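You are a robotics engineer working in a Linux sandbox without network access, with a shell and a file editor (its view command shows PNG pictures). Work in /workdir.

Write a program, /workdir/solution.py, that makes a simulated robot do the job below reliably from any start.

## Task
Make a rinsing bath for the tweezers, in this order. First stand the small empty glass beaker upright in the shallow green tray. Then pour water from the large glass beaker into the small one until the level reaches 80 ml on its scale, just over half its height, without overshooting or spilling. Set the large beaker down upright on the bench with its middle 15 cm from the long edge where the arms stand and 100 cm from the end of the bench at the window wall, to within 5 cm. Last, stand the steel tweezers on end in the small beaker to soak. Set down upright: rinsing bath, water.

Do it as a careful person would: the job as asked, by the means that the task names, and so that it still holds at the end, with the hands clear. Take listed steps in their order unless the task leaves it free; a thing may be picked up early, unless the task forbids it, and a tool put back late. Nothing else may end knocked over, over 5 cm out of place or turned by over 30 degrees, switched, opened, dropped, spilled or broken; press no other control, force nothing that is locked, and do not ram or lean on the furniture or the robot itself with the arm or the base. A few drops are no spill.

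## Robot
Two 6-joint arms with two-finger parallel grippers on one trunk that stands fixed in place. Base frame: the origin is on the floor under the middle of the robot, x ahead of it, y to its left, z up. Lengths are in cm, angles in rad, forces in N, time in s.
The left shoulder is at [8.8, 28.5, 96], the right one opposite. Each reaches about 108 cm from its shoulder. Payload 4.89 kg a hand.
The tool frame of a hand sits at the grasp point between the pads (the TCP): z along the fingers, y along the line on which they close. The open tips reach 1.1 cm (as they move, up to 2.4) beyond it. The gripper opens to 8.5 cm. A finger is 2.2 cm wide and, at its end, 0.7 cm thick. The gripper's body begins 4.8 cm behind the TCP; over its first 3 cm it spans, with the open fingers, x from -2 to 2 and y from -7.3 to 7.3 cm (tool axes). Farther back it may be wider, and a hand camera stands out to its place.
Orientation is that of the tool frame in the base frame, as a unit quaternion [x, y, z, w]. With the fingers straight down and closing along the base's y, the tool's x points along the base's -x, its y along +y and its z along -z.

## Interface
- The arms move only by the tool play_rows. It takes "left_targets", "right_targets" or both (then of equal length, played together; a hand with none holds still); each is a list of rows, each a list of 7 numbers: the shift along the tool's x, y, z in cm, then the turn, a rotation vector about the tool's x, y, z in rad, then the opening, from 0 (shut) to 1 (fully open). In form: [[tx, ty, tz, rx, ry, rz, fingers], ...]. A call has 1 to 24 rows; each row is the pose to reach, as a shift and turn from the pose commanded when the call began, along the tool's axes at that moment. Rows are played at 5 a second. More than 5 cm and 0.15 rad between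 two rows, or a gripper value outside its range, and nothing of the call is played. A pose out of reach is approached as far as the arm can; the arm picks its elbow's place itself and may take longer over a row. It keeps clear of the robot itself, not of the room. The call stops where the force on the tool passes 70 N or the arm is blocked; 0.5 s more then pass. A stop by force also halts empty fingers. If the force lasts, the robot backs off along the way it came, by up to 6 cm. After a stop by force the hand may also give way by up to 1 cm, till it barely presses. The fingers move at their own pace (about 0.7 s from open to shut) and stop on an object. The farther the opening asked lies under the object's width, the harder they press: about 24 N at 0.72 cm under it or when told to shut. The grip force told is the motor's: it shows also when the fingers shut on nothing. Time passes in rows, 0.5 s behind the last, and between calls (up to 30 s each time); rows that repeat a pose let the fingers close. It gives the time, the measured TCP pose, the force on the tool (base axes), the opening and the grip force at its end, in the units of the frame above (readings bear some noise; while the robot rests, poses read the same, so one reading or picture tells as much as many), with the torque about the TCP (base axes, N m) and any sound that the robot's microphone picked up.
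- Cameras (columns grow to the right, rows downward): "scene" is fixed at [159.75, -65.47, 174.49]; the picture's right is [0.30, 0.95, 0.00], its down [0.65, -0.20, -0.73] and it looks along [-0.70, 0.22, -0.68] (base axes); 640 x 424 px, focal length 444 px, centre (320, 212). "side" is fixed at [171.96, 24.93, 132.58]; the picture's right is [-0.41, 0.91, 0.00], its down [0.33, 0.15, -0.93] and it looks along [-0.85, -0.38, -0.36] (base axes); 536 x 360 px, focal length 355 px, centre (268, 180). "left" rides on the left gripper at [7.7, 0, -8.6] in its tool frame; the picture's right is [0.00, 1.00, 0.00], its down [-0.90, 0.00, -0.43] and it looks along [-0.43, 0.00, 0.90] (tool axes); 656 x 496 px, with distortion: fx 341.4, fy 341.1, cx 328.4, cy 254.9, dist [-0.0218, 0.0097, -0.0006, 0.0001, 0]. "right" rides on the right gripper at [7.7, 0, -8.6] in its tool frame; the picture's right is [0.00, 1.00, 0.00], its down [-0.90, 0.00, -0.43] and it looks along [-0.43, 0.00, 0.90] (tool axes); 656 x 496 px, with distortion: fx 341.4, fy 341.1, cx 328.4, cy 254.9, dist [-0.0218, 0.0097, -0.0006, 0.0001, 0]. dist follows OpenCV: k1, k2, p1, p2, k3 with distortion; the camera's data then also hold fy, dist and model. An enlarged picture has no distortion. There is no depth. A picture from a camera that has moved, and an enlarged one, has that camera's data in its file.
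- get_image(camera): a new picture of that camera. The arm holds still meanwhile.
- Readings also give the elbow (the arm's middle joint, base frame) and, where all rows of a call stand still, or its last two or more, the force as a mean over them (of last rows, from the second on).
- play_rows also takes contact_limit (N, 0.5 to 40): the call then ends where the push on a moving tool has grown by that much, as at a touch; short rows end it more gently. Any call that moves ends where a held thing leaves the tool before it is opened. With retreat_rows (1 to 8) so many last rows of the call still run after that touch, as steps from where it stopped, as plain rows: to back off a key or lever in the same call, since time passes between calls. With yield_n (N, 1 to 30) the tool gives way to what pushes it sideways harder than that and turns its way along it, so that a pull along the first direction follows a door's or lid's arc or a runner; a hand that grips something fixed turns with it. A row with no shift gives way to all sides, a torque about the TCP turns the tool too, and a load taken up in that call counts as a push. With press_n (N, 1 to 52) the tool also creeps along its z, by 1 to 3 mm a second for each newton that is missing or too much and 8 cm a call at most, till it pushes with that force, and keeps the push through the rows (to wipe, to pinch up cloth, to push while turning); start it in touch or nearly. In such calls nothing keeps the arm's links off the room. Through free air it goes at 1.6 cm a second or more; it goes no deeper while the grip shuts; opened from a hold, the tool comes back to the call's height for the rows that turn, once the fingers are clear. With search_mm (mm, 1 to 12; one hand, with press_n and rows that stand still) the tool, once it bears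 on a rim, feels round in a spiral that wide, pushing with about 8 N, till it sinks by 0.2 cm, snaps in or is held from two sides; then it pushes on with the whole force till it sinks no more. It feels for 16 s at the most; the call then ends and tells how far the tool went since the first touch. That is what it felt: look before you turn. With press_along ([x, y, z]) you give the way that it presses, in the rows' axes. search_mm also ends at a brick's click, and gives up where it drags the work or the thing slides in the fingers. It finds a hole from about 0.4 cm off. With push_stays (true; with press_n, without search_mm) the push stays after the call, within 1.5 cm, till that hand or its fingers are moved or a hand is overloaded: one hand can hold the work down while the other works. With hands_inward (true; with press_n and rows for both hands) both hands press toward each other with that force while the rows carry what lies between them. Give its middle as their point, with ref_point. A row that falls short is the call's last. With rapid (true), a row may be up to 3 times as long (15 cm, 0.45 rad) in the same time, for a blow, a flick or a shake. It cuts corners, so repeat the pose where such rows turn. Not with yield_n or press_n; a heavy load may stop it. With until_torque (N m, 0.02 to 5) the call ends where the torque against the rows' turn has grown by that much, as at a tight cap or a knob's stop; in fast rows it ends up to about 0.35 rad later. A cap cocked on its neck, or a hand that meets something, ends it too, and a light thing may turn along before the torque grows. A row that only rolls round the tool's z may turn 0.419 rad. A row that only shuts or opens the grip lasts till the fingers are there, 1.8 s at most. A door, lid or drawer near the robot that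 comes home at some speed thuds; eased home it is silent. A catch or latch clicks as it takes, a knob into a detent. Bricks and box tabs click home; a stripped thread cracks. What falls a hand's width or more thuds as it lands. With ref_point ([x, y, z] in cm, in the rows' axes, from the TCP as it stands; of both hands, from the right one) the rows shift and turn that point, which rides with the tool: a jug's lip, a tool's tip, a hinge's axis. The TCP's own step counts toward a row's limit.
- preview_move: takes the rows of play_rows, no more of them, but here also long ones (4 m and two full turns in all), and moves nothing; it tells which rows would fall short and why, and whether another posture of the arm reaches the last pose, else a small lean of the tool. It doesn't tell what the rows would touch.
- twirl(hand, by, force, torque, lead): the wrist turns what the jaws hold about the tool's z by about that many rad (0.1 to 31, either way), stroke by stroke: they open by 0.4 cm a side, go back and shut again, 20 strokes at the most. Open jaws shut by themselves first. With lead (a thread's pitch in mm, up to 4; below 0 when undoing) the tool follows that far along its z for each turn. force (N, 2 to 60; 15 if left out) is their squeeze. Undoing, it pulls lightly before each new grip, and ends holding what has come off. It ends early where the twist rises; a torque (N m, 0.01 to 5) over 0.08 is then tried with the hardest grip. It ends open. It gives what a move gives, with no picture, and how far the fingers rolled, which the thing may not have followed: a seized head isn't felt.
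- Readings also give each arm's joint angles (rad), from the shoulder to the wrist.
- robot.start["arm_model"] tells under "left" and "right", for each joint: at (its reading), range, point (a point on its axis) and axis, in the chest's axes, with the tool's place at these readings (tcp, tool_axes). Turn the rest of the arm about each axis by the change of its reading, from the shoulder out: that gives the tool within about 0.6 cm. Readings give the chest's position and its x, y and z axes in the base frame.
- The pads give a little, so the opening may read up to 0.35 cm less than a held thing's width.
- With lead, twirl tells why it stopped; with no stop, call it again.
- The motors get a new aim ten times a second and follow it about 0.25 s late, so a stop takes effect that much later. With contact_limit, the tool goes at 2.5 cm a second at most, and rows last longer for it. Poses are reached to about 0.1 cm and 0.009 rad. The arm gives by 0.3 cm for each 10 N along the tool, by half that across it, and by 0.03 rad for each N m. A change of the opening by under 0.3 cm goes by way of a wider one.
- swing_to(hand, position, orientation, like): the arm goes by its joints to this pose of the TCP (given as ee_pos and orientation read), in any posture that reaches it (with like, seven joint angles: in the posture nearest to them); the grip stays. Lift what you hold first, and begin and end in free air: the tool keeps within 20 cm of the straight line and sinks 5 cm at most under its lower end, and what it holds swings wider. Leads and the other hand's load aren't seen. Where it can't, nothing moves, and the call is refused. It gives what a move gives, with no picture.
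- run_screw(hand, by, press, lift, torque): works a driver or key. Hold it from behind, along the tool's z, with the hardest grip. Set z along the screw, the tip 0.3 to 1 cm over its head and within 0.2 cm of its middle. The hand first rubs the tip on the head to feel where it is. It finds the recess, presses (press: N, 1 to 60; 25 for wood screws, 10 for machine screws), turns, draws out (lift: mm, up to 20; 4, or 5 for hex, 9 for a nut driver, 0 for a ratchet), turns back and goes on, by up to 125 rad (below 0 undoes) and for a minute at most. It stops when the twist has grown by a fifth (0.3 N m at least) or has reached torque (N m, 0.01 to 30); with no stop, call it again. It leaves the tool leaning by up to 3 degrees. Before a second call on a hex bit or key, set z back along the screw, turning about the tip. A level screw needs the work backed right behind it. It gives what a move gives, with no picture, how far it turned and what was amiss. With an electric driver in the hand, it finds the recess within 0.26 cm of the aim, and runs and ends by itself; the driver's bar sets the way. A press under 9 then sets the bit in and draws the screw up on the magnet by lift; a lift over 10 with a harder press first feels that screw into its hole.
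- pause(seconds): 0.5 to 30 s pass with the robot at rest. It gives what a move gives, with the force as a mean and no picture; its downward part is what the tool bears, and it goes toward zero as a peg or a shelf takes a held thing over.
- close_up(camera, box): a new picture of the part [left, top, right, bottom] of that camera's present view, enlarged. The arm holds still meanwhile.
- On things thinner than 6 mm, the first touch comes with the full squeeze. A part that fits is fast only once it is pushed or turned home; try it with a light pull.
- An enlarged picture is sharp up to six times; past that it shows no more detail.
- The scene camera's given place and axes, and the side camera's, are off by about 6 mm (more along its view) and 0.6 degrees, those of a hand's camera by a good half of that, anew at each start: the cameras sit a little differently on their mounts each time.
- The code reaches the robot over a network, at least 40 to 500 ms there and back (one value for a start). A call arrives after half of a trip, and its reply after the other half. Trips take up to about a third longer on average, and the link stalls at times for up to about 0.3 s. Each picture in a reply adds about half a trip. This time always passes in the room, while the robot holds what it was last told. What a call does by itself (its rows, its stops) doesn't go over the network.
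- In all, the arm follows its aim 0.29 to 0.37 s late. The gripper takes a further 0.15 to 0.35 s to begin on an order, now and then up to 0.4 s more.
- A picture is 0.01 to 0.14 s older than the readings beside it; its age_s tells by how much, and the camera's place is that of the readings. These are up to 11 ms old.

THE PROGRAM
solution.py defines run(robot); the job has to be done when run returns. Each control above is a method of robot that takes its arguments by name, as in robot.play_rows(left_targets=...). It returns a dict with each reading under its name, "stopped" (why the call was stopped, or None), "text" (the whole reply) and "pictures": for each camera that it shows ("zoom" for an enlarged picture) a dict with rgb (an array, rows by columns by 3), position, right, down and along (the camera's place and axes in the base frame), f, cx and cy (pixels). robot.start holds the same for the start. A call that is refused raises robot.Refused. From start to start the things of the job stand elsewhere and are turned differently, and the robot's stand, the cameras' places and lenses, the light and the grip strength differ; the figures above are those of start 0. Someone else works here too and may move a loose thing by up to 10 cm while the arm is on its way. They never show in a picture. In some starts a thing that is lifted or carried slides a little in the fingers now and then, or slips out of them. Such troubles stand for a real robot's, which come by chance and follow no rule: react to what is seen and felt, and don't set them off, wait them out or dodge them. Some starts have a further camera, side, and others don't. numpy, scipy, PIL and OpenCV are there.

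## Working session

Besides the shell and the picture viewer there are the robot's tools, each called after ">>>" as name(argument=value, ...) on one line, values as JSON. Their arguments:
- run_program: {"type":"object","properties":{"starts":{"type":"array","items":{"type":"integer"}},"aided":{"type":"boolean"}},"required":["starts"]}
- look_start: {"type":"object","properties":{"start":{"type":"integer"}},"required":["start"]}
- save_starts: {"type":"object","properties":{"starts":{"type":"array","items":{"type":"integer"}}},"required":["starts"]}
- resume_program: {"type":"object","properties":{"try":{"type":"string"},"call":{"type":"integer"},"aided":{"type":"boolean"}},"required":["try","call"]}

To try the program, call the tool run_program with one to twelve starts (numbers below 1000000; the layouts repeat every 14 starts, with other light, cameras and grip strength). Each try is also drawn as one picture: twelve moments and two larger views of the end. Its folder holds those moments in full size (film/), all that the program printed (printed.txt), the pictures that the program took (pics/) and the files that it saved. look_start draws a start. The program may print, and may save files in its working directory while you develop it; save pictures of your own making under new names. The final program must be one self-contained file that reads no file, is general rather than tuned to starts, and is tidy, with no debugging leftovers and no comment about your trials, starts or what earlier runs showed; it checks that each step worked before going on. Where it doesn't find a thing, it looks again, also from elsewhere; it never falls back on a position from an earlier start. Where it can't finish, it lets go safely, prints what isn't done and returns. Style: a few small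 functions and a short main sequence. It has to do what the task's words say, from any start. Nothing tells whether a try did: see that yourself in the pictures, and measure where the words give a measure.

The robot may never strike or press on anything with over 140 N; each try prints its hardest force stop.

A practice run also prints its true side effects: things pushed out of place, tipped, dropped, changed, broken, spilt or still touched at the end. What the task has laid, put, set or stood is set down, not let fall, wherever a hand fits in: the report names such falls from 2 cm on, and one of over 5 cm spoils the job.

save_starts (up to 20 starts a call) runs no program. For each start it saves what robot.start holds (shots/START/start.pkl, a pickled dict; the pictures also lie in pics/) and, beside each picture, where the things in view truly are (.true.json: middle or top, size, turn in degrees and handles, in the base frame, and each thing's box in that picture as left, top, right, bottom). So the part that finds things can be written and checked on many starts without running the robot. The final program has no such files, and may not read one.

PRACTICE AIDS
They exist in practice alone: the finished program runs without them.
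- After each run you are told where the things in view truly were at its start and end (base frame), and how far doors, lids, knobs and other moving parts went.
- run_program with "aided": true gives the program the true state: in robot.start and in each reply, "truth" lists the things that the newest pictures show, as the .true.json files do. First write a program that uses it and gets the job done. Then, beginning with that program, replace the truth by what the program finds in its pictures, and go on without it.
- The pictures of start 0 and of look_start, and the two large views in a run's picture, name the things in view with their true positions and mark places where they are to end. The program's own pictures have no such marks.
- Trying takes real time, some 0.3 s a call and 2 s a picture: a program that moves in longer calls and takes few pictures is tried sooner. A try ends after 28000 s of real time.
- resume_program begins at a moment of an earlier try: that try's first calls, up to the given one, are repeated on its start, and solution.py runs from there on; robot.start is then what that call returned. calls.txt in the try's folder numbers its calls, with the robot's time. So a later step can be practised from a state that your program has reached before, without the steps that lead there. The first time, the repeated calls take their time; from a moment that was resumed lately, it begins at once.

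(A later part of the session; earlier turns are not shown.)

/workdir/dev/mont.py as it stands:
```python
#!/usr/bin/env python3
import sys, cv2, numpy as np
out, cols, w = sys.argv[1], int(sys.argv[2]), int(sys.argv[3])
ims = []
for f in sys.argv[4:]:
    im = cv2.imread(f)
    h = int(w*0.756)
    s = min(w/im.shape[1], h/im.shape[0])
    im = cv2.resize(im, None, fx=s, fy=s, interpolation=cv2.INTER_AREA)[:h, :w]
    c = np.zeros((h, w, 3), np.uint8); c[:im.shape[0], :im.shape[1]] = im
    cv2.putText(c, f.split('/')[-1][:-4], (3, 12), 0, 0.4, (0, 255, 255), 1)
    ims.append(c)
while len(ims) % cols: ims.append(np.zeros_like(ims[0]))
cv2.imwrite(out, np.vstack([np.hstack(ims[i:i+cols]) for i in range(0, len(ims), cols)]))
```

View /workdir/v/a.png

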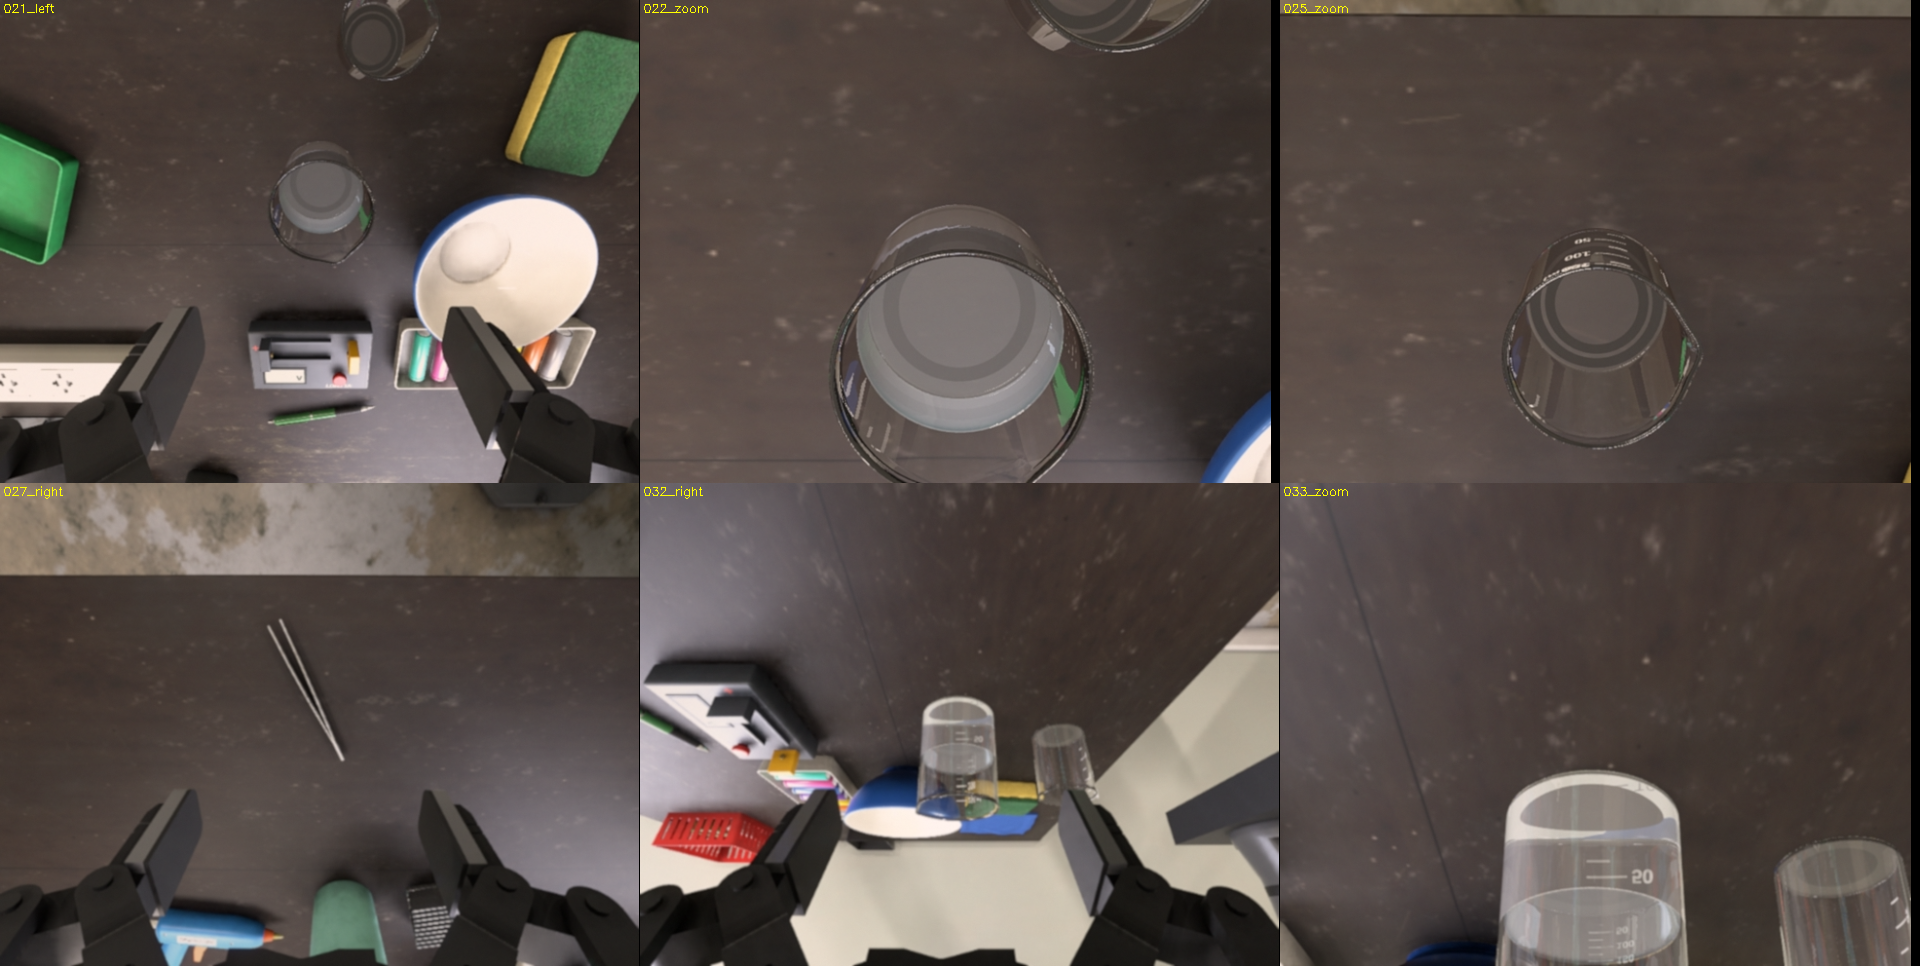

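```bash
cd /workdir/dev && cat > base.py <<'EOF'
import numpy as np, cv2, pickle, json
from scipy.spatial.transform import Rotation as Rot
rad = np.radians
BENCH = 75.0
CAMERA = np.array([7.7, 0, -8.6])

def axes(pose):
    return Rot.from_euler('ZY', [pose[3], np.pi - pose[4]]).as_matrix()

def pose_for(point, yaw, tilt, offset=(0, 0, 0)):
    pose = np.array([0, 0, 0, yaw, tilt], float)
    pose[:3] = np.asarray(point) - axes(pose) @ offset
    return pose

def view_pose(target, yaw, slant, dist):
    ray = np.array([np.cos(yaw)*np.sin(slant), np.sin(yaw)*np.sin(slant), -np.cos(slant)])
    return pose_for(np.asarray(target) - dist*ray, yaw, slant - rad(25.5), CAMERA)

def wrap(a): return (a + np.pi) % (2*np.pi) - np.pi

class Arm:
    def __init__(s, robot, name):
        s.robot, s.name = robot, name
        s.base = np.array(robot.start['arm_model'][name]['point'][0][:2])
        s.read(robot.start)
        s.opening = 1.0 if s.gap > 8.3 else 0.0
    def read(s, r):
        s.last = r
        s.p = np.array(r[s.name+'_ee_pos'], float)
        s.R = Rot.from_quat(r[s.name+'_orientation']).as_matrix()
        s.gap = r[s.name+'_finger_gap']
        s.q = r[s.name+'_joint angles']
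        yaw = np.arctan2(-s.R[0, 1], s.R[1, 1])
        tilt = np.arctan2(-s.R[2, 0], -s.R[2, 2])
        s.pose = s.unwind(np.r_[s.p, yaw, tilt])
        return r
    def unwind(s, pose):
        d = pose[:2] - 24.2*axes(pose)[:2, 2] - s.base
        az = np.arctan2(d[1], d[0]) + np.arcsin(13.3/max(np.hypot(*d), 14))*np.sign(s.base[1])
        return np.r_[pose[:3], az + wrap(pose[3]-az), pose[4]]
    def rows(s, poses):
        return [[*(s.R.T@(p[:3]-s.p)), *Rot.from_matrix(s.R.T@axes(p)).as_rotvec(), s.opening] for p in poses]
    def play(s, poses, **kw):
        for i in range(0, len(poses), 24):
            r = s.read(s.robot.play_rows(**{s.name+'_targets': s.rows(poses[i:i+24])}, **kw))
            if r['stopped']:
                print('stopped', r['stopped']); break
        return r
    def go(s, pose, step=3.0, turn=0.09, **kw):
        pose = s.unwind(np.asarray(pose, float))
        d = pose - s.pose
        n = int(max(2, np.ceil(np.linalg.norm(d[:3])/step), np.ceil(np.linalg.norm(d[3:])/turn)))
        t = (1-np.cos(np.pi*np.arange(1, n+1)/n))/2
        return s.play([s.pose+d*u for u in t] + [pose], **kw)
    def lift(s, z, **kw):
        return s.go(np.r_[s.pose[:2], z, s.pose[3:]], **kw)
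    def grip(s, o):
        s.opening = o
        return s.play([s.pose]*2)

def truth(r):
    T = {}
    for t in r.get('truth', []):
        T[t['name']+('_top' if 'top' in t else '')] = t
    return T

def held(theta, r=3.4, H=9.3):
    x = np.linspace(-r, r, 400)
    return np.trapezoid(2*np.sqrt(np.maximum(r*r-x*x, 0))*np.clip(H-(r-x)*np.tan(theta), 0, None), x)
EOF
cat > e2.py <<'EOF'
def weigh(robot, n=2):
    return np.round(np.mean([robot.pause(seconds=30)['left_mean force'] for _ in range(n)], 0), 3)

def run(robot):
    T = truth(robot.start)
    L = Arm(robot, 'left'); R = Arm(robot, 'right')
    s = np.array(T['small rinsing beaker']['centre']); b = np.array(T['water beaker']['centre'])
    tray = np.array(T['good cell tray_top']['top'])
    R.go([45, -50, 110, 0, 0])
    yaw = np.arctan2(*(b-s)[1::-1])
    L.go([s[0], s[1], 92, yaw, 0])
    L.lift(80, step=1.5)
    r = L.grip(0.5); print(r['left_finger_gap'], r['left_grasp_force'])
    L.lift(92, step=1.5)
    robot.get_image(camera='left')
    L.go([tray[0], tray[1], 92, yaw, 0])
    robot.get_image(camera='left')
    L.lift(81.5)
    r = L.lift(79.5, step=0.2, contact_limit=4); print(r['text'])
    L.grip(0.9)
    L.lift(95)
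    L.opening = 1
    r = robot.get_image(camera='left'); T.update(truth(r)); print(T['small rinsing beaker'])
    s = np.array(T['small rinsing beaker']['centre'])
    spout = rad(T['water beaker']['yaw']+180)
    lean = rad(20)
    L.go([b[0], b[1], 95, spout, lean])
    robot.get_image(camera='left')
    L.lift(81.3, step=1.5)
    robot.get_image(camera='left')
    r = L.grip(0.7); print(r['left_finger_gap'], r['left_grasp_force'])
    lip = L.R.T @ (np.array([b[0]+3.9*np.cos(spout), b[1]+3.9*np.sin(spout), 84.5]) - L.p)
    L.lift(91, step=1)
    robot.get_image(camera='left')
    print('weight', weigh(robot))
    yaw = rad(90); h = np.array([np.cos(yaw), np.sin(yaw), 0])
    def at(theta):
        z = np.interp(theta, [0, rad(30), rad(50), rad(70)], [93, 88, 84.6, 83.6])
        return pose_for(np.r_[(s - 1.2*h)[:2], z], yaw, lean-theta, lip)
    print(robot.preview_move(left_targets=L.rows([at(rad(a)) for a in (0, 20, 40, 60, 80)]))['text'])
    L.go(at(0), step=1.5, turn=0.06)
    v = view_pose([s[0], s[1], 80], rad(20), rad(65), 26)
    print(v, robot.preview_move(right_targets=R.rows([v]))['text'])
    R.go(np.r_[v[:2]+[0, -15], 100, v[3:]]); R.go(v)
    L.play([at(rad(a)) for a in np.linspace(2, 48, 24)])
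    for a in range(50, 74, 2):
        r = L.play([at(rad(x)) for x in np.linspace(a-1.6, a, 5)] + [at(rad(a))]*10)
        z = robot.close_up(camera='right', box=[228, 160, 428, 320])
        tt = truth(z)
        print(a, round(held(rad(a)), 1), np.degrees(lean-L.pose[4]).round(2), weigh(robot, 1), tt.get('water beaker'), [k for k in r if 'sound' in k])
    robot.get_image(camera='right')
    L.play([at(rad(a)) for a in np.linspace(70, 0, 24)])
    print('weight', weigh(robot))
    robot.close_up(camera='right', box=[228, 160, 428, 320])
EOF
cat base.py e2.py > ../solution.py
```

```text
(no output)
```

>>> run_program(starts=[3], aided=true)

```text
start 3: the program ran to its end; ended at 591 s after 69 calls; force stops 0; side effects: spilled 7 ml or g; water beaker is still touched; something was spilt; picture: runs/004_start3/film.png
truly, at the start (base frame, cm): small rinsing beaker middle [47.4, 20.8, 78.5], turned -84.0 degrees; good cell tray top [59.0, -10.9, 75.2], turned -27.0 degrees; water beaker middle [58.4, 16.9, 79.7], turned -162.0 degrees; bench back strip top [51.0, -60.0, 75.0], turned 90.0 degrees; steel tweezers middle [46.2, -53.4, 75.4], turned 25.0 degrees; blue sponge bowl middle [65.2, 32.0, 78.4], turned 90.0 degrees; sliding cell contact middle [76.2, 20.3, 78.5], slid to 0.0 (shut 0.0, open 1.5); good cell tray middle [59.0, -10.9, 76.3], turned -27.0 degrees; sponge middle [52.0, 37.0, 76.6]; load test key middle [80.2, 19.0, 77.8], slid to -0.0 (shut 0.0, open 0.3); cell tester middle [78.2, 15.7, 77.1], turned 90.0 degrees
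truly, at the end (base frame, cm): small rinsing beaker middle [59.0, -10.8, 78.9], turned -84.0 degrees; good cell tray top [59.0, -10.9, 75.2], turned -27.0 degrees; water beaker middle [58.9, -15.9, 88.2], turned -90.0 degrees; bench back strip top [51.0, -60.0, 75.0], turned 90.0 degrees; good cell tray middle [59.0, -10.9, 76.3], turned -27.0 degrees; iron plug middle [80.5, -24.5, 79.6], turned 90.0 degrees; power strip switch middle [80.5, -5.0, 78.5], turned to 12.0 degrees (shut -12.0, open 12.0); aluminium heat sink middle [69.5, -39.5, 76.4], turned 102.0 degrees; brown scrap bowl middle [84.0, -36.5, 76.4], turned 90.0 degrees; iron stand middle [93.0, -17.0, 77.1], turned 90.0 degrees; mint pen cup middle [69.5, -50.5, 79.6], turned 90.0 degrees; cell tester middle [78.2, 15.7, 77.1], turned 90.0 degrees; sliding cell contact middle [76.2, 20.3, 78.5], slid to 0.0 (shut 0.0, open 1.5); load test key middle [80.2, 19.0, 77.8], slid to -0.0 (shut 0.0, open 0.3)
truly, parts that move: sliding cell contact slides from 0 (shut) to 15 (open) mm: 0 at the start, 0 to 0 on the way, 0 at the end; load test key slides from 0 (shut) to 3 (open) mm: -0 at the start, -0 to -0 on the way, -0 at the end; tweezers leg turns from 0 (shut) to 5 (open) degrees: -0 at the start, -0 to -0 on the way, -0 at the end; power strip switch turns from -12 (shut) to 12 (open) degrees: 12 at the start, 12 to 12 on the way, 12 at the end
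anged by as much as was asked; the commanded pose now lies on the row's line, as far along as the tool got
{'name': 'small rinsing beaker', 'centre': [59.0, -10.8, 78.9], 'size': [5.9, 5.7, 7.0], 'yaw': -84.0, 'tilt': 0, 'foot_top_z': [75.4, 82.4]}
7.07 33.8
weight [-0.005 -0.03  -2.49 ]
every row is in reach
[ 47.58064809 -14.95630419  89.24990568   0.34906585   0.68940505] every row is in reach
50 190.6 50.0 [ 0.01  0.03 -2.49] {'name': 'water beaker', 'centre': [59.0, -18.2, 84.5], 'size': [7.5, 7.1, 9.5], 'yaw': -90.0, 'tilt': 50, 'foot_top_z': [78.6, 90.4]} []
52 179.7 51.95 [ 0.    0.02 -2.5 ] {'name': 'water beaker', 'centre': [59.0, -18.2, 84.6], 'size': [7.5, 7.1, 9.5], 'yaw': -89.0, 'tilt': 52, 'foot_top_z': [78.7, 90.5]} []
54 167.8 54.05 [ 0.01  0.04 -2.43] {'name': 'water beaker', 'centre': [59.0, -18.4, 84.8], 'size': [7.5, 7.1, 9.5], 'yaw': -90.0, 'tilt': 54, 'foot_top_z': [79.0, 90.6]} []
56 155.1 56.0 [-0.03 -0.02 -2.35] {'name': 'water beaker', 'centre': [59.0, -18.1, 84.8], 'size': [7.5, 7.1, 9.5], 'yaw': -89.0, 'tilt': 56, 'foot_top_z': [79.1, 90.6]} []
58 142.2 57.69 [ 0.03 -0.01 -2.28] {'name': 'water beaker', 'centre': [59.1, -18.3, 85.0], 'size': [7.5, 7.1, 9.5], 'yaw': -89.0, 'tilt': 58, 'foot_top_z': [79.3, 90.7]} []
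60 129.5 60.35 [-0.02 -0.01 -2.04] {'name': 'water beaker', 'centre': [59.0, -18.2, 85.1], 'size': [7.5, 7.1, 9.5], 'yaw': -89.0, 'tilt': 61, 'foot_top_z': [79.5, 90.7]} []
62 117.0 61.77 [-0.01  0.03 -1.91] {'name': 'water beaker', 'centre': [59.1, -18.1, 85.3], 'size': [7.5, 7.1, 9.5], 'yaw': -89.0, 'tilt': 62, 'foot_top_z': [79.8, 90.8]} []
64 104.9 64.28 [ 0.03  0.03 -1.84] {'name': 'water beaker', 'centre': [58.9, -18.0, 85.2], 'size': [7.5, 7.1, 9.5], 'yaw': -89.0, 'tilt': 65, 'foot_top_z': [79.8, 90.6]} []
66 93.2 65.84 [-0.01  0.02 -1.8 ] {'name': 'water beaker', 'centre': [59.1, -18.1, 85.4], 'size': [7.5, 7.1, 9.5], 'yaw': -89.0, 'tilt': 66, 'foot_top_z': [80.1, 90.8]} []
68 82.0 68.06 [-0.01 -0.02 -1.69] {'name': 'water beaker', 'centre': [59.0, -17.9, 85.6], 'size': [7.5, 7.1, 9.5], 'yaw': -89.0, 'tilt': 68, 'foot_top_z': [80.3, 90.8]} []
70 71.2 69.94 [ 0.01 -0.02 -1.6 ] {'name': 'water beaker', 'centre': [59.0, -18.0, 85.6], 'size': [7.5, 7.1, 9.5], 'yaw': -89.0, 'tilt': 70, 'foot_top_z': [80.5, 90.7]} []
72 61.0 72.11 [ 0.03 -0.01 -1.52] {'name': 'water beaker', 'centre': [59.1, -17.9, 85.9], 'size': [7.5, 7.1, 9.5], 'yaw': -88.0, 'tilt': 73, 'foot_top_z': [80.9, 90.9]} []
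weight [ 0.025 -0.005 -1.505]
```

```bash
cd /workdir/runs; d=$(ls -d * | tail -1); cut -c1-260 $d/printed.txt | grep -v "^right_\|^chest"; ls $d/pics/*.png
```

```text
5.55 33.9
stopped stopped in row 7 (left hand): the force on the tool changed by as much as was asked; the commanded pose now lies on the row's line, as far along as the tool got
time: 20.2
left_ee_pos: [58.99, -10.95, 80.35]
left_orientation: [0.17, 0.986, 0.001, 0.001]
left_wrist_force: [0.1, 0.2, 0.1]
left_wrist_torque: [-0.02, 0.02, -0.01]
left_finger_gap: 5.55
left_grasp_force: 34.0
left_joint angles: [0.606, 0.803, 0.0, 1.333, 2.138, 1.573, 0.265]
left_elbow: [30.35, 23.81, 125.26]
left joints allow a turn about the tool's z of: [3.316, -2.793]
stopped in row 7 (left hand): the force on the tool changed by as much as was asked; the commanded pose now lies on the row's line, as far along as the tool got
{'name': 'small rinsing beaker', 'centre': [59.0, -10.8, 78.9], 'size': [5.9, 5.7, 7.0], 'yaw': -84.0, 'tilt': 0, 'foot_top_z': [75.4, 82.4]}
7.07 33.8
weight [-0.005 -0.03  -2.49 ]
every row is in reach
[ 47.58064809 -14.95630419  89.24990568   0.34906585   0.68940505] every row is in reach
50 190.6 50.0 [ 0.01  0.03 -2.49] {'name': 'water beaker', 'centre': [59.0, -18.2, 84.5], 'size': [7.5, 7.1, 9.5], 'yaw': -90.0, 'tilt': 50, 'foot_top_z': [78.6, 90.4]} []
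52 179.7 51.95 [ 0.    0.02 -2.5 ] {'name': 'water beaker', 'centre': [59.0, -18.2, 84.6], 'size': [7.5, 7.1, 9.5], 'yaw': -89.0, 'tilt': 52, 'foot_top_z': [78.7, 90.5]} []
54 167.8 54.05 [ 0.01  0.04 -2.43] {'name': 'water beaker', 'centre': [59.0, -18.4, 84.8], 'size': [7.5, 7.1, 9.5], 'yaw': -90.0, 'tilt': 54, 'foot_top_z': [79.0, 90.6]} []
56 155.1 56.0 [-0.03 -0.02 -2.35] {'name': 'water beaker', 'centre': [59.0, -18.1, 84.8], 'size': [7.5, 7.1, 9.5], 'yaw': -89.0, 'tilt': 56, 'foot_top_z': [79.1, 90.6]} []
58 142.2 57.69 [ 0.03 -0.01 -2.28] {'name': 'water beaker', 'centre': [59.1, -18.3, 85.0], 'size': [7.5, 7.1, 9.5], 'yaw': -89.0, 'tilt': 58, 'foot_top_z': [79.3, 90.7]} []
60 129.5 60.35 [-0.02 -0.01 -2.04] {'name': 'water beaker', 'centre': [59.0, -18.2, 85.1], 'size': [7.5, 7.1, 9.5], 'yaw': -89.0, 'tilt': 61, 'foot_top_z': [79.5, 90.7]} []
62 117.0 61.77 [-0.01  0.03 -1.91] {'name': 'water beaker', 'centre': [59.1, -18.1, 85.3], 'size': [7.5, 7.1, 9.5], 'yaw': -89.0, 'tilt': 62, 'foot_top_z': [79.8, 90.8]} []
64 104.9 64.28 [ 0.03  0.03 -1.84] {'name': 'water beaker', 'centre': [58.9, -18.0, 85.2], 'size': [7.5, 7.1, 9.5], 'yaw': -89.0, 'tilt': 65, 'foot_top_z': [79.8, 90.6]} []
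66 93.2 65.84 [-0.01  0.02 -1.8 ] {'name': 'water beaker', 'centre': [59.1, -18.1, 85.4], 'size': [7.5, 7.1, 9.5], 'yaw': -89.0, 'tilt': 66, 'foot_top_z': [80.1, 90.8]} []
68 82.0 68.06 [-0.01 -0.02 -1.69] {'name': 'water beaker', 'centre': [59.0, -17.9, 85.6], 'size': [7.5, 7.1, 9.5], 'yaw': -89.0, 'tilt': 68, 'foot_top_z': [80.3, 90.8]} []
70 71.2 69.94 [ 0.01 -0.02 -1.6 ] {'name': 'water beaker', 'centre': [59.0, -18.0, 85.6], 'size': [7.5, 7.1, 9.5], 'yaw': -89.0, 'tilt': 70, 'foot_top_z': [80.5, 90.7]} []
72 61.0 72.11 [ 0.03 -0.01 -1.52] {'name': 'water beaker', 'centre': [59.1, -17.9, 85.9], 'size': [7.5, 7.1, 9.5], 'yaw': -88.0, 'tilt': 73, 'foot_top_z': [80.9, 90.9]} []
weight [ 0.025 -0.005 -1.505]
004_start3/pics/000_left.png
004_start3/pics/000_right.png
004_start3/pics/000_scene.png
004_start3/pics/000_side.png
004_start3/pics/008_left.png
004_start3/pics/010_left.png
004_start3/pics/017_left.png
004_start3/pics/019_left.png
004_start3/pics/022_left.png
004_start3/pics/025_left.png
004_start3/pics/039_zoom.png
004_start3/pics/043_zoom.png
004_start3/pics/047_zoom.png
004_start3/pics/051_zoom.png
004_start3/pics/055_zoom.png
004_start3/pics/059_zoom.png
004_start3/pics/063_zoom.png
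004_start3/pics/067_zoom.png
004_start3/pics/071_zoom.png
004_start3/pics/075_zoom.png
004_start3/pics/079_zoom.png
004_start3/pics/083_zoom.png
004_start3/pics/086_right.png
004_start3/pics/092_zoom.png
```

```bash
cd /workdir/runs/004_start3/pics; ../../../dev/mont.py /workdir/v/a.png 4 480 0{39,47,51,55,59,63,67,71,75,79,83,92}_zoom.png;  ../../../dev/mont.py /workdir/v/b.png 3 600 008_left.png 010_left.png 019_left.png 022_left.png 025_left.png 086_right.png; ls -la --time-style=full-iso . | awk '{print $7,$9}' | grep png | head -30
```

```text
00:00:00.000000000 000_left.png
00:00:00.000000000 000_right.png
00:00:00.000000000 000_scene.png
00:00:00.000000000 000_side.png
00:00:00.000000000 008_left.png
00:00:00.000000000 010_left.png
00:00:00.000000000 017_left.png
00:00:00.000000000 019_left.png
00:00:00.000000000 022_left.png
00:00:00.000000000 025_left.png
00:00:00.000000000 039_zoom.png
00:00:00.000000000 043_zoom.png
00:00:00.000000000 047_zoom.png
00:00:00.000000000 051_zoom.png
00:00:00.000000000 055_zoom.png
00:00:00.000000000 059_zoom.png
00:00:00.000000000 063_zoom.png
00:00:00.000000000 067_zoom.png
00:00:00.000000000 071_zoom.png
00:00:00.000000000 075_zoom.png
00:00:00.000000000 079_zoom.png
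00:00:00.000000000 083_zoom.png
00:00:00.000000000 086_right.png
00:00:00.000000000 092_zoom.png
```

View /workdir/v/a.png

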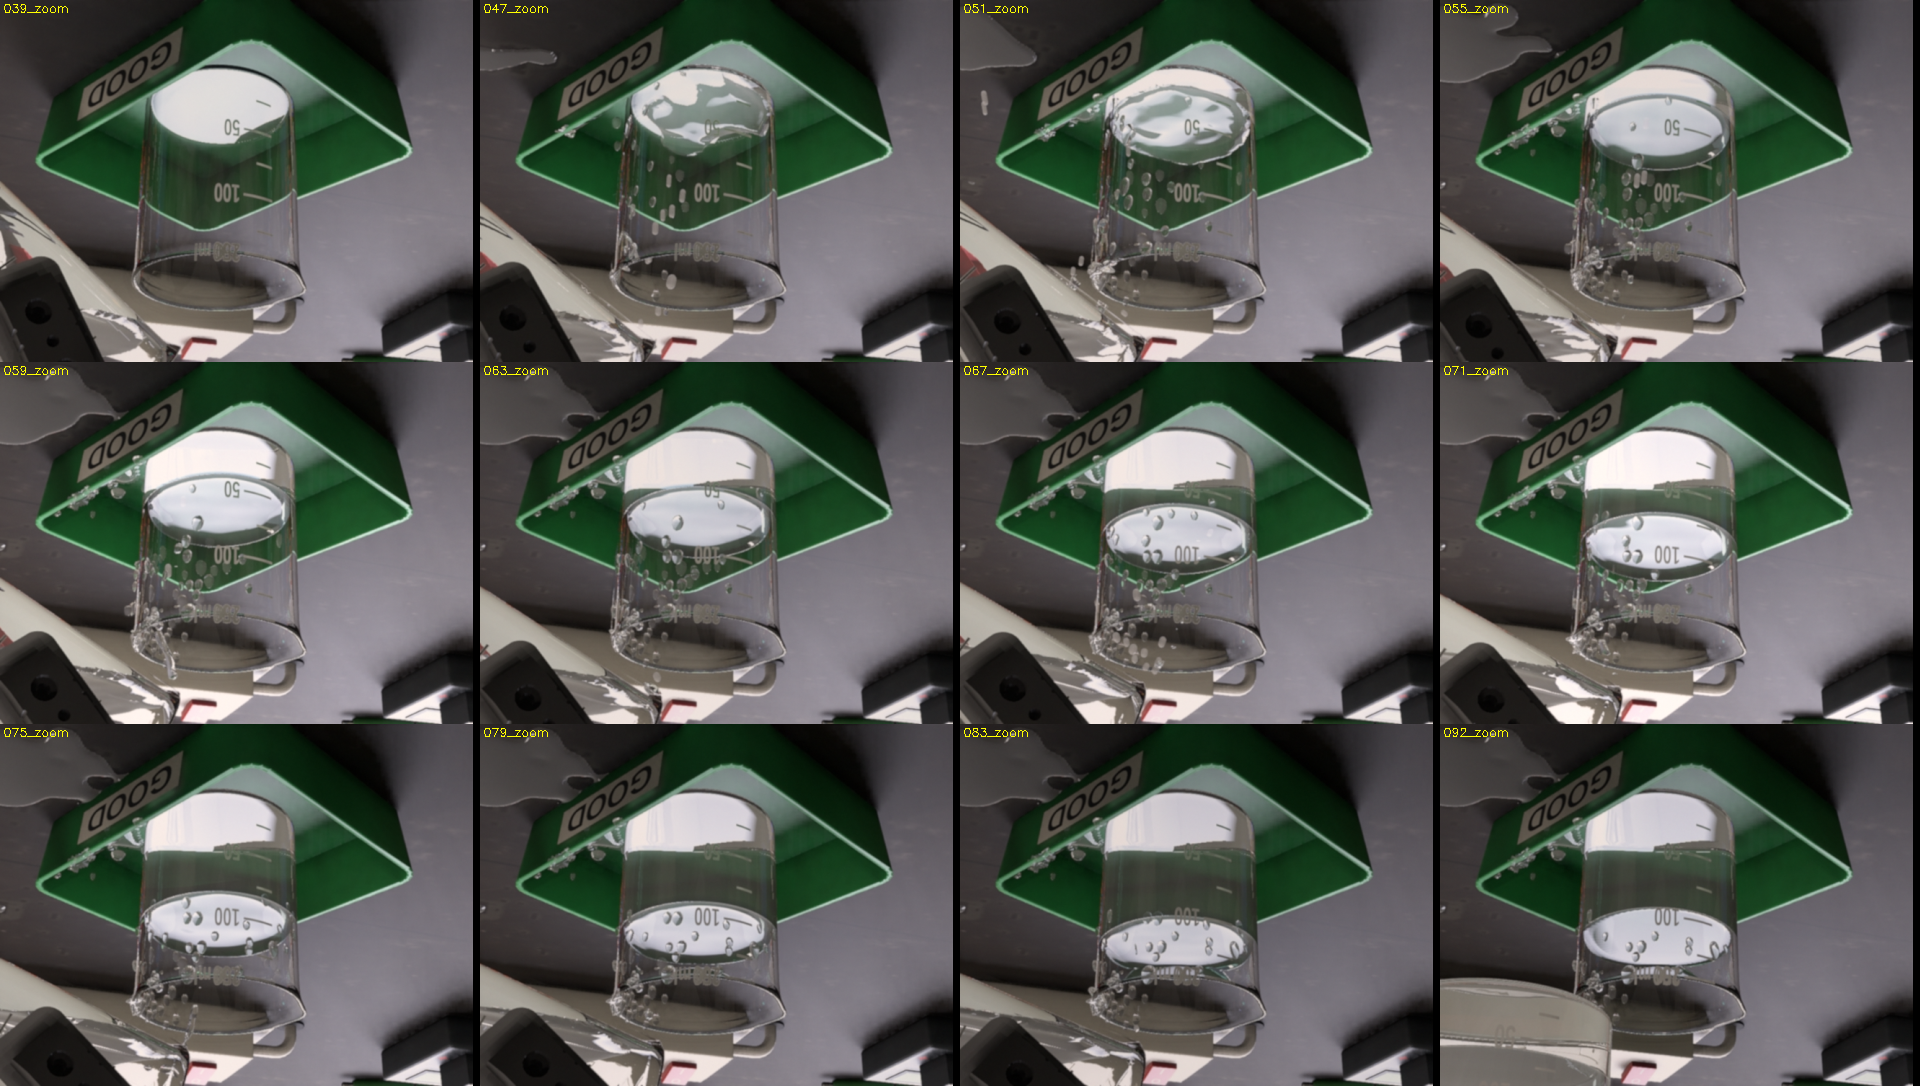

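View /workdir/v/b.png

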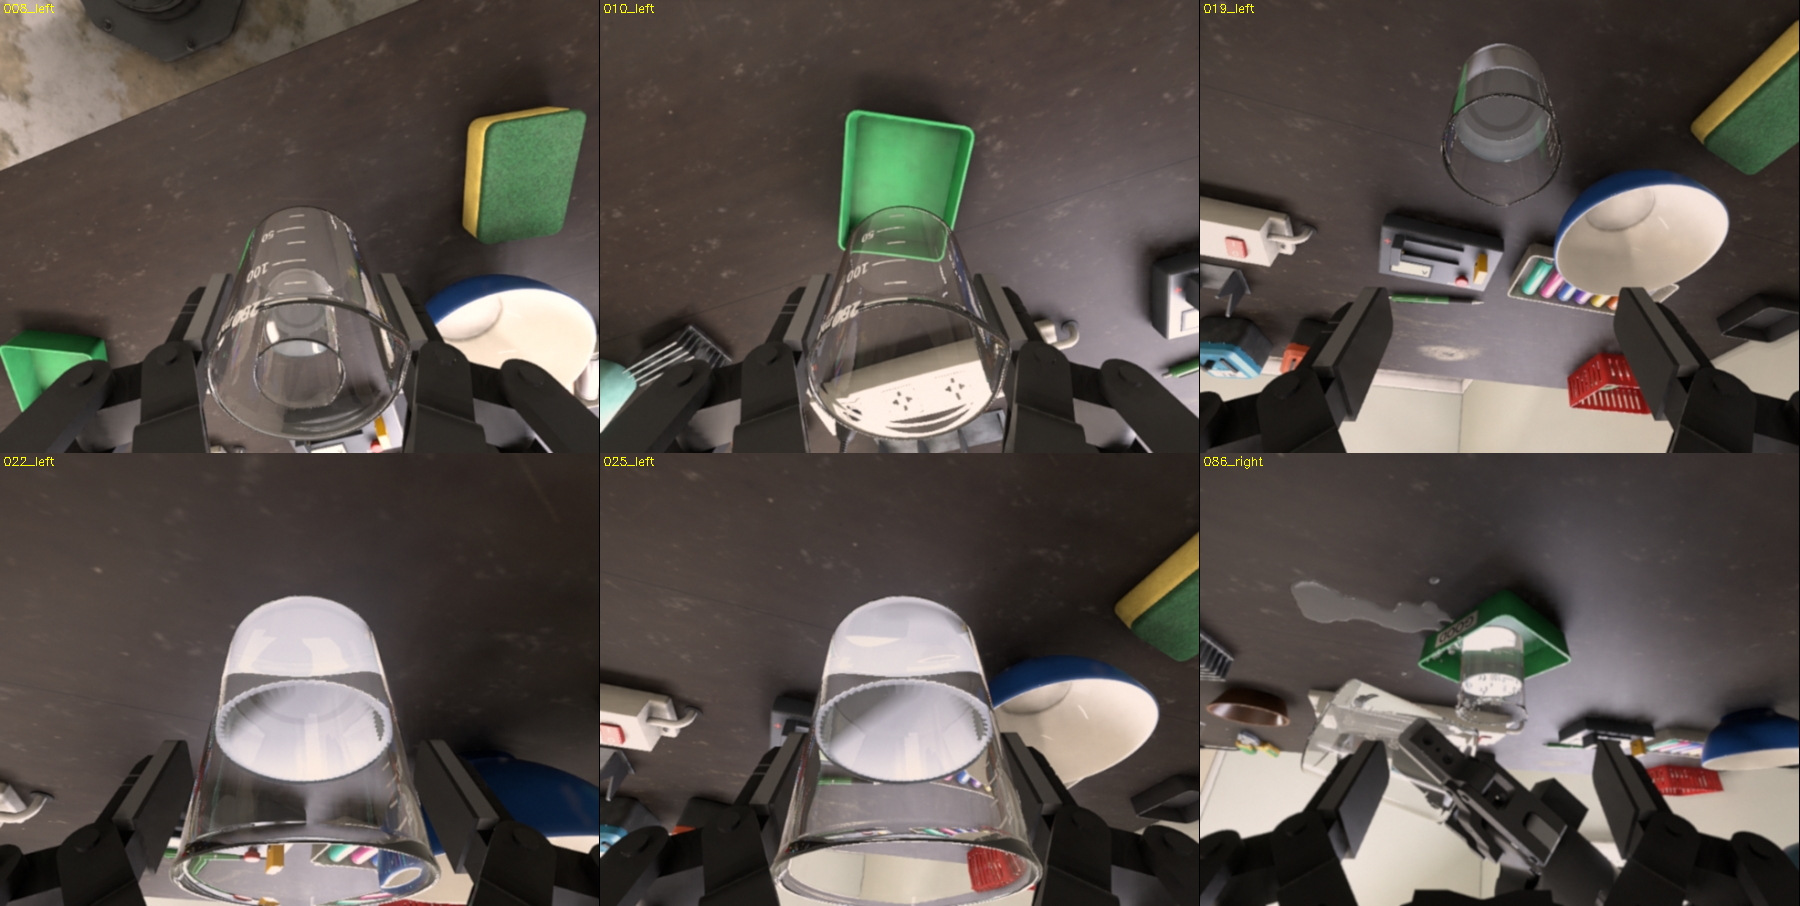

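```bash
cd /workdir
cd runs/004_start3; cat calls.txt | sed -n 15,40p | tr '\n' ';'; python3 -c "
import cv2,numpy as np
ims=[cv2.imread(f'pics/{n}_zoom.png')[::-1,::-1] for n in ('043','047','051')]
r=cv2.imread('pics/086_right.png')[::-1,::-1][130:380,150:570]
r=cv2.resize(r,None,fx=ims[0].shape[0]/r.shape[0],fy=ims[0].shape[0]/r.shape[0])
a=np.hstack([ims[1],ims[2]]); b=np.zeros_like(a); b[:r.shape[0],:r.shape[1]]=r
cv2.imwrite('/workdir/v/a.png',np.vstack([a,b]))"
```

```text
15 26.3 s get_image;16 29.2 s play_rows;17 29.3 s get_image;18 31.1 s play_rows;19 34.0 s play_rows;20 34.1 s get_image;21 64.7 s pause;22 95.3 s pause;23 95.3 s preview_move;24 100.7 s play_rows;25 100.8 s preview_move;26 103.5 s play_rows;27 105.8 s play_rows;28 111.3 s play_rows;29 115.0 s play_rows;30 115.1 s close_up;31 145.7 s pause;32 149.4 s play_rows;33 149.5 s close_up;34 180.1 s pause;35 183.8 s play_rows;36 183.9 s close_up;37 214.5 s pause;38 218.2 s play_rows;39 218.3 s close_up;40 248.9 s pause;
```

View /workdir/v/a.png

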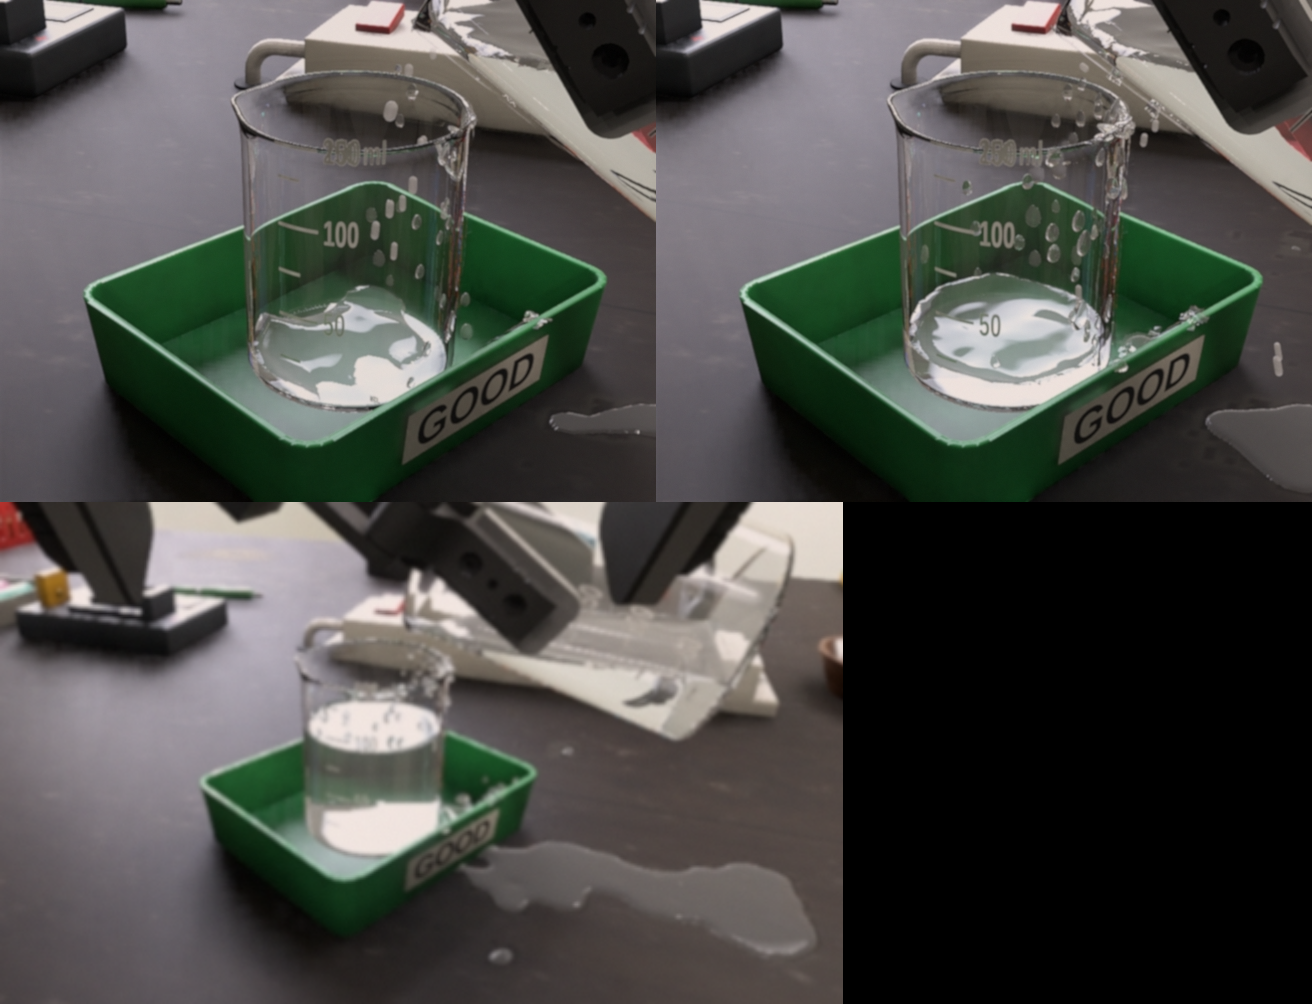

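```bash
cd /workdir/dev && sed -i "s/s.base = np.array(robot.start\['arm_model'\]\[name\]\['point'\]\[0\]\[:2\])/s.base = np.array([6.0, 42.0 if name == 'left' else -42.0])/" base.py && cat > e3.py <<'EOF'
def run(robot):
    L = Arm(robot, 'left'); R = Arm(robot, 'right'); L.opening = 0.7; R.opening = 1
    s = np.array([59.0, -10.8, 78.9]); lean = rad(20)
    yaw = rad(90); h = np.array([np.cos(yaw), np.sin(yaw), 0])
    lip = axes([0, 0, 0, 0, lean]).T @ [3.9, 0, 3.2]
    def at(theta, off=OFF):
        t = max(theta, rad(40))
        z = 82.4 + (CLEAR-0.35+(2.85+off)*np.cos(t))/np.sin(t) + np.interp(theta, [0, rad(40)], [6.5, 0])
        return pose_for(np.r_[(s + off*h)[:2], z], yaw, lean-theta, lip)
    box = [228, 160, 468, 330]
    L.play([at(rad(a)) for a in 47*np.sin(np.linspace(0.1, np.pi/2, 20))])
    for seq in SEQS:
        r = L.play([at(rad(a)) for a in seq])
        robot.close_up(camera='right', box=box)
        print(r['time'], np.degrees(lean-L.pose[4]).round(2))
    L.play([at(rad(a)) for a in np.linspace(SEQS[-1][-1], 20, 12)])
    robot.close_up(camera='right', box=box)
    print(robot.pause(seconds=10)['left_mean force'])
    robot.get_image(camera='right')
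EOF
cat > p.py <<'EOF'
OFF, CLEAR = 0.5, 0.6
SEQS = [list(np.linspace(48, 66, 14)), [66]*5, [66]*5, [66]*10]
EOF
cat base.py p.py e3.py > ../solution.py
```

```text
(no output)
```

>>> resume_program(try="004_start3", call=27)

```text
start 3: the program ran to its end; ended at 135 s after 13 calls; force stops 0; side effects: water beaker is still touched; picture: runs/005_start3/film.png
truly, at the start (base frame, cm): small rinsing beaker middle [47.4, 20.8, 78.5], turned -84.0 degrees; good cell tray top [59.0, -10.9, 75.2], turned -27.0 degrees; water beaker middle [58.4, 16.9, 79.7], turned -162.0 degrees; bench back strip top [51.0, -60.0, 75.0], turned 90.0 degrees; steel tweezers middle [46.2, -53.4, 75.4], turned 25.0 degrees; blue sponge bowl middle [65.2, 32.0, 78.4], turned 90.0 degrees; sliding cell contact middle [76.2, 20.3, 78.5], slid to 0.0 (shut 0.0, open 1.5); good cell tray middle [59.0, -10.9, 76.3], turned -27.0 degrees; sponge middle [52.0, 37.0, 76.6]; load test key middle [80.2, 19.0, 77.8], slid to -0.0 (shut 0.0, open 0.3); cell tester middle [78.2, 15.7, 77.1], turned 90.0 degrees
truly, at the end (base frame, cm): small rinsing beaker middle [58.3, -8.8, 78.9], turned -77.0 degrees; good cell tray top [59.1, -10.7, 75.2], turned -28.0 degrees; water beaker middle [58.9, -15.6, 86.8], turned -89.0 degrees; bench back strip top [51.0, -60.0, 75.0], turned 90.0 degrees; good cell tray middle [59.1, -10.7, 76.3], turned -28.0 degrees; iron plug middle [80.5, -24.5, 79.6], turned 90.0 degrees; power strip switch middle [80.5, -5.0, 78.5], turned to 12.0 degrees (shut -12.0, open 12.0); aluminium heat sink middle [69.5, -39.5, 76.4], turned 102.0 degrees; brown scrap bowl middle [84.0, -36.5, 76.4], turned 90.0 degrees; iron stand middle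 [93.0, -17.0, 77.1], turned 90.0 degrees; mint pen cup middle [69.5, -50.5, 79.6], turned 90.0 degrees; cell tester middle [78.2, 15.7, 77.1], turned 90.0 degrees; sliding cell contact middle [76.2, 20.3, 78.5], slid to 0.0 (shut 0.0, open 1.5); load test key middle [80.2, 19.0, 77.8], slid to -0.0 (shut 0.0, open 0.3)
truly, parts that move: sliding cell contact slides from 0 (shut) to 15 (open) mm: 0 at the start, 0 to 0 on the way, 0 at the end; load test key slides from 0 (shut) to 3 (open) mm: -0 at the start, -0 to -0 on the way, -0 at the end; tweezers leg turns from 0 (shut) to 5 (open) degrees: -0 at the start, -0 to -0 on the way, -0 at the end; power strip switch turns from -12 (shut) to 12 (open) degrees: 12 at the start, 12 to 12 on the way, 12 at the end
114.1 66.1
115.9 66.1
117.7 66.39
120.5 65.95
[-0.06, 0.04, -1.76]
```

```bash
cd /workdir/dev; cat > last.sh <<'EOF'
#!/bin/bash
# montage (rotated upright) of the last run's zoom pictures
cd /workdir/runs; d=$(ls -d * | tail -1); echo $d
python3 - $d ${1:-3} ${2:-520} <<'PY'
import sys,glob,cv2,numpy as np
fs=sorted(glob.glob(sys.argv[1]+'/pics/*_zoom.png')); cols=int(sys.argv[2]); w=int(sys.argv[3])
ims=[]
for f in fs:
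    im=cv2.imread(f)[::-1,::-1]; im=cv2.resize(im,(w,int(w*0.75)),interpolation=cv2.INTER_AREA).copy()
    cv2.putText(im,f.split('/')[-1][:3],(3,12),0,0.4,(0,255,255),1); ims.append(im)
while len(ims)%cols: ims.append(np.zeros_like(ims[0]))
cv2.imwrite('/workdir/v/a.png',np.vstack([np.hstack(ims[i:i+cols]) for i in range(0,len(ims),cols)]))
PY
EOF
chmod +x last.sh; ./last.sh
```

```text
005_start3
```

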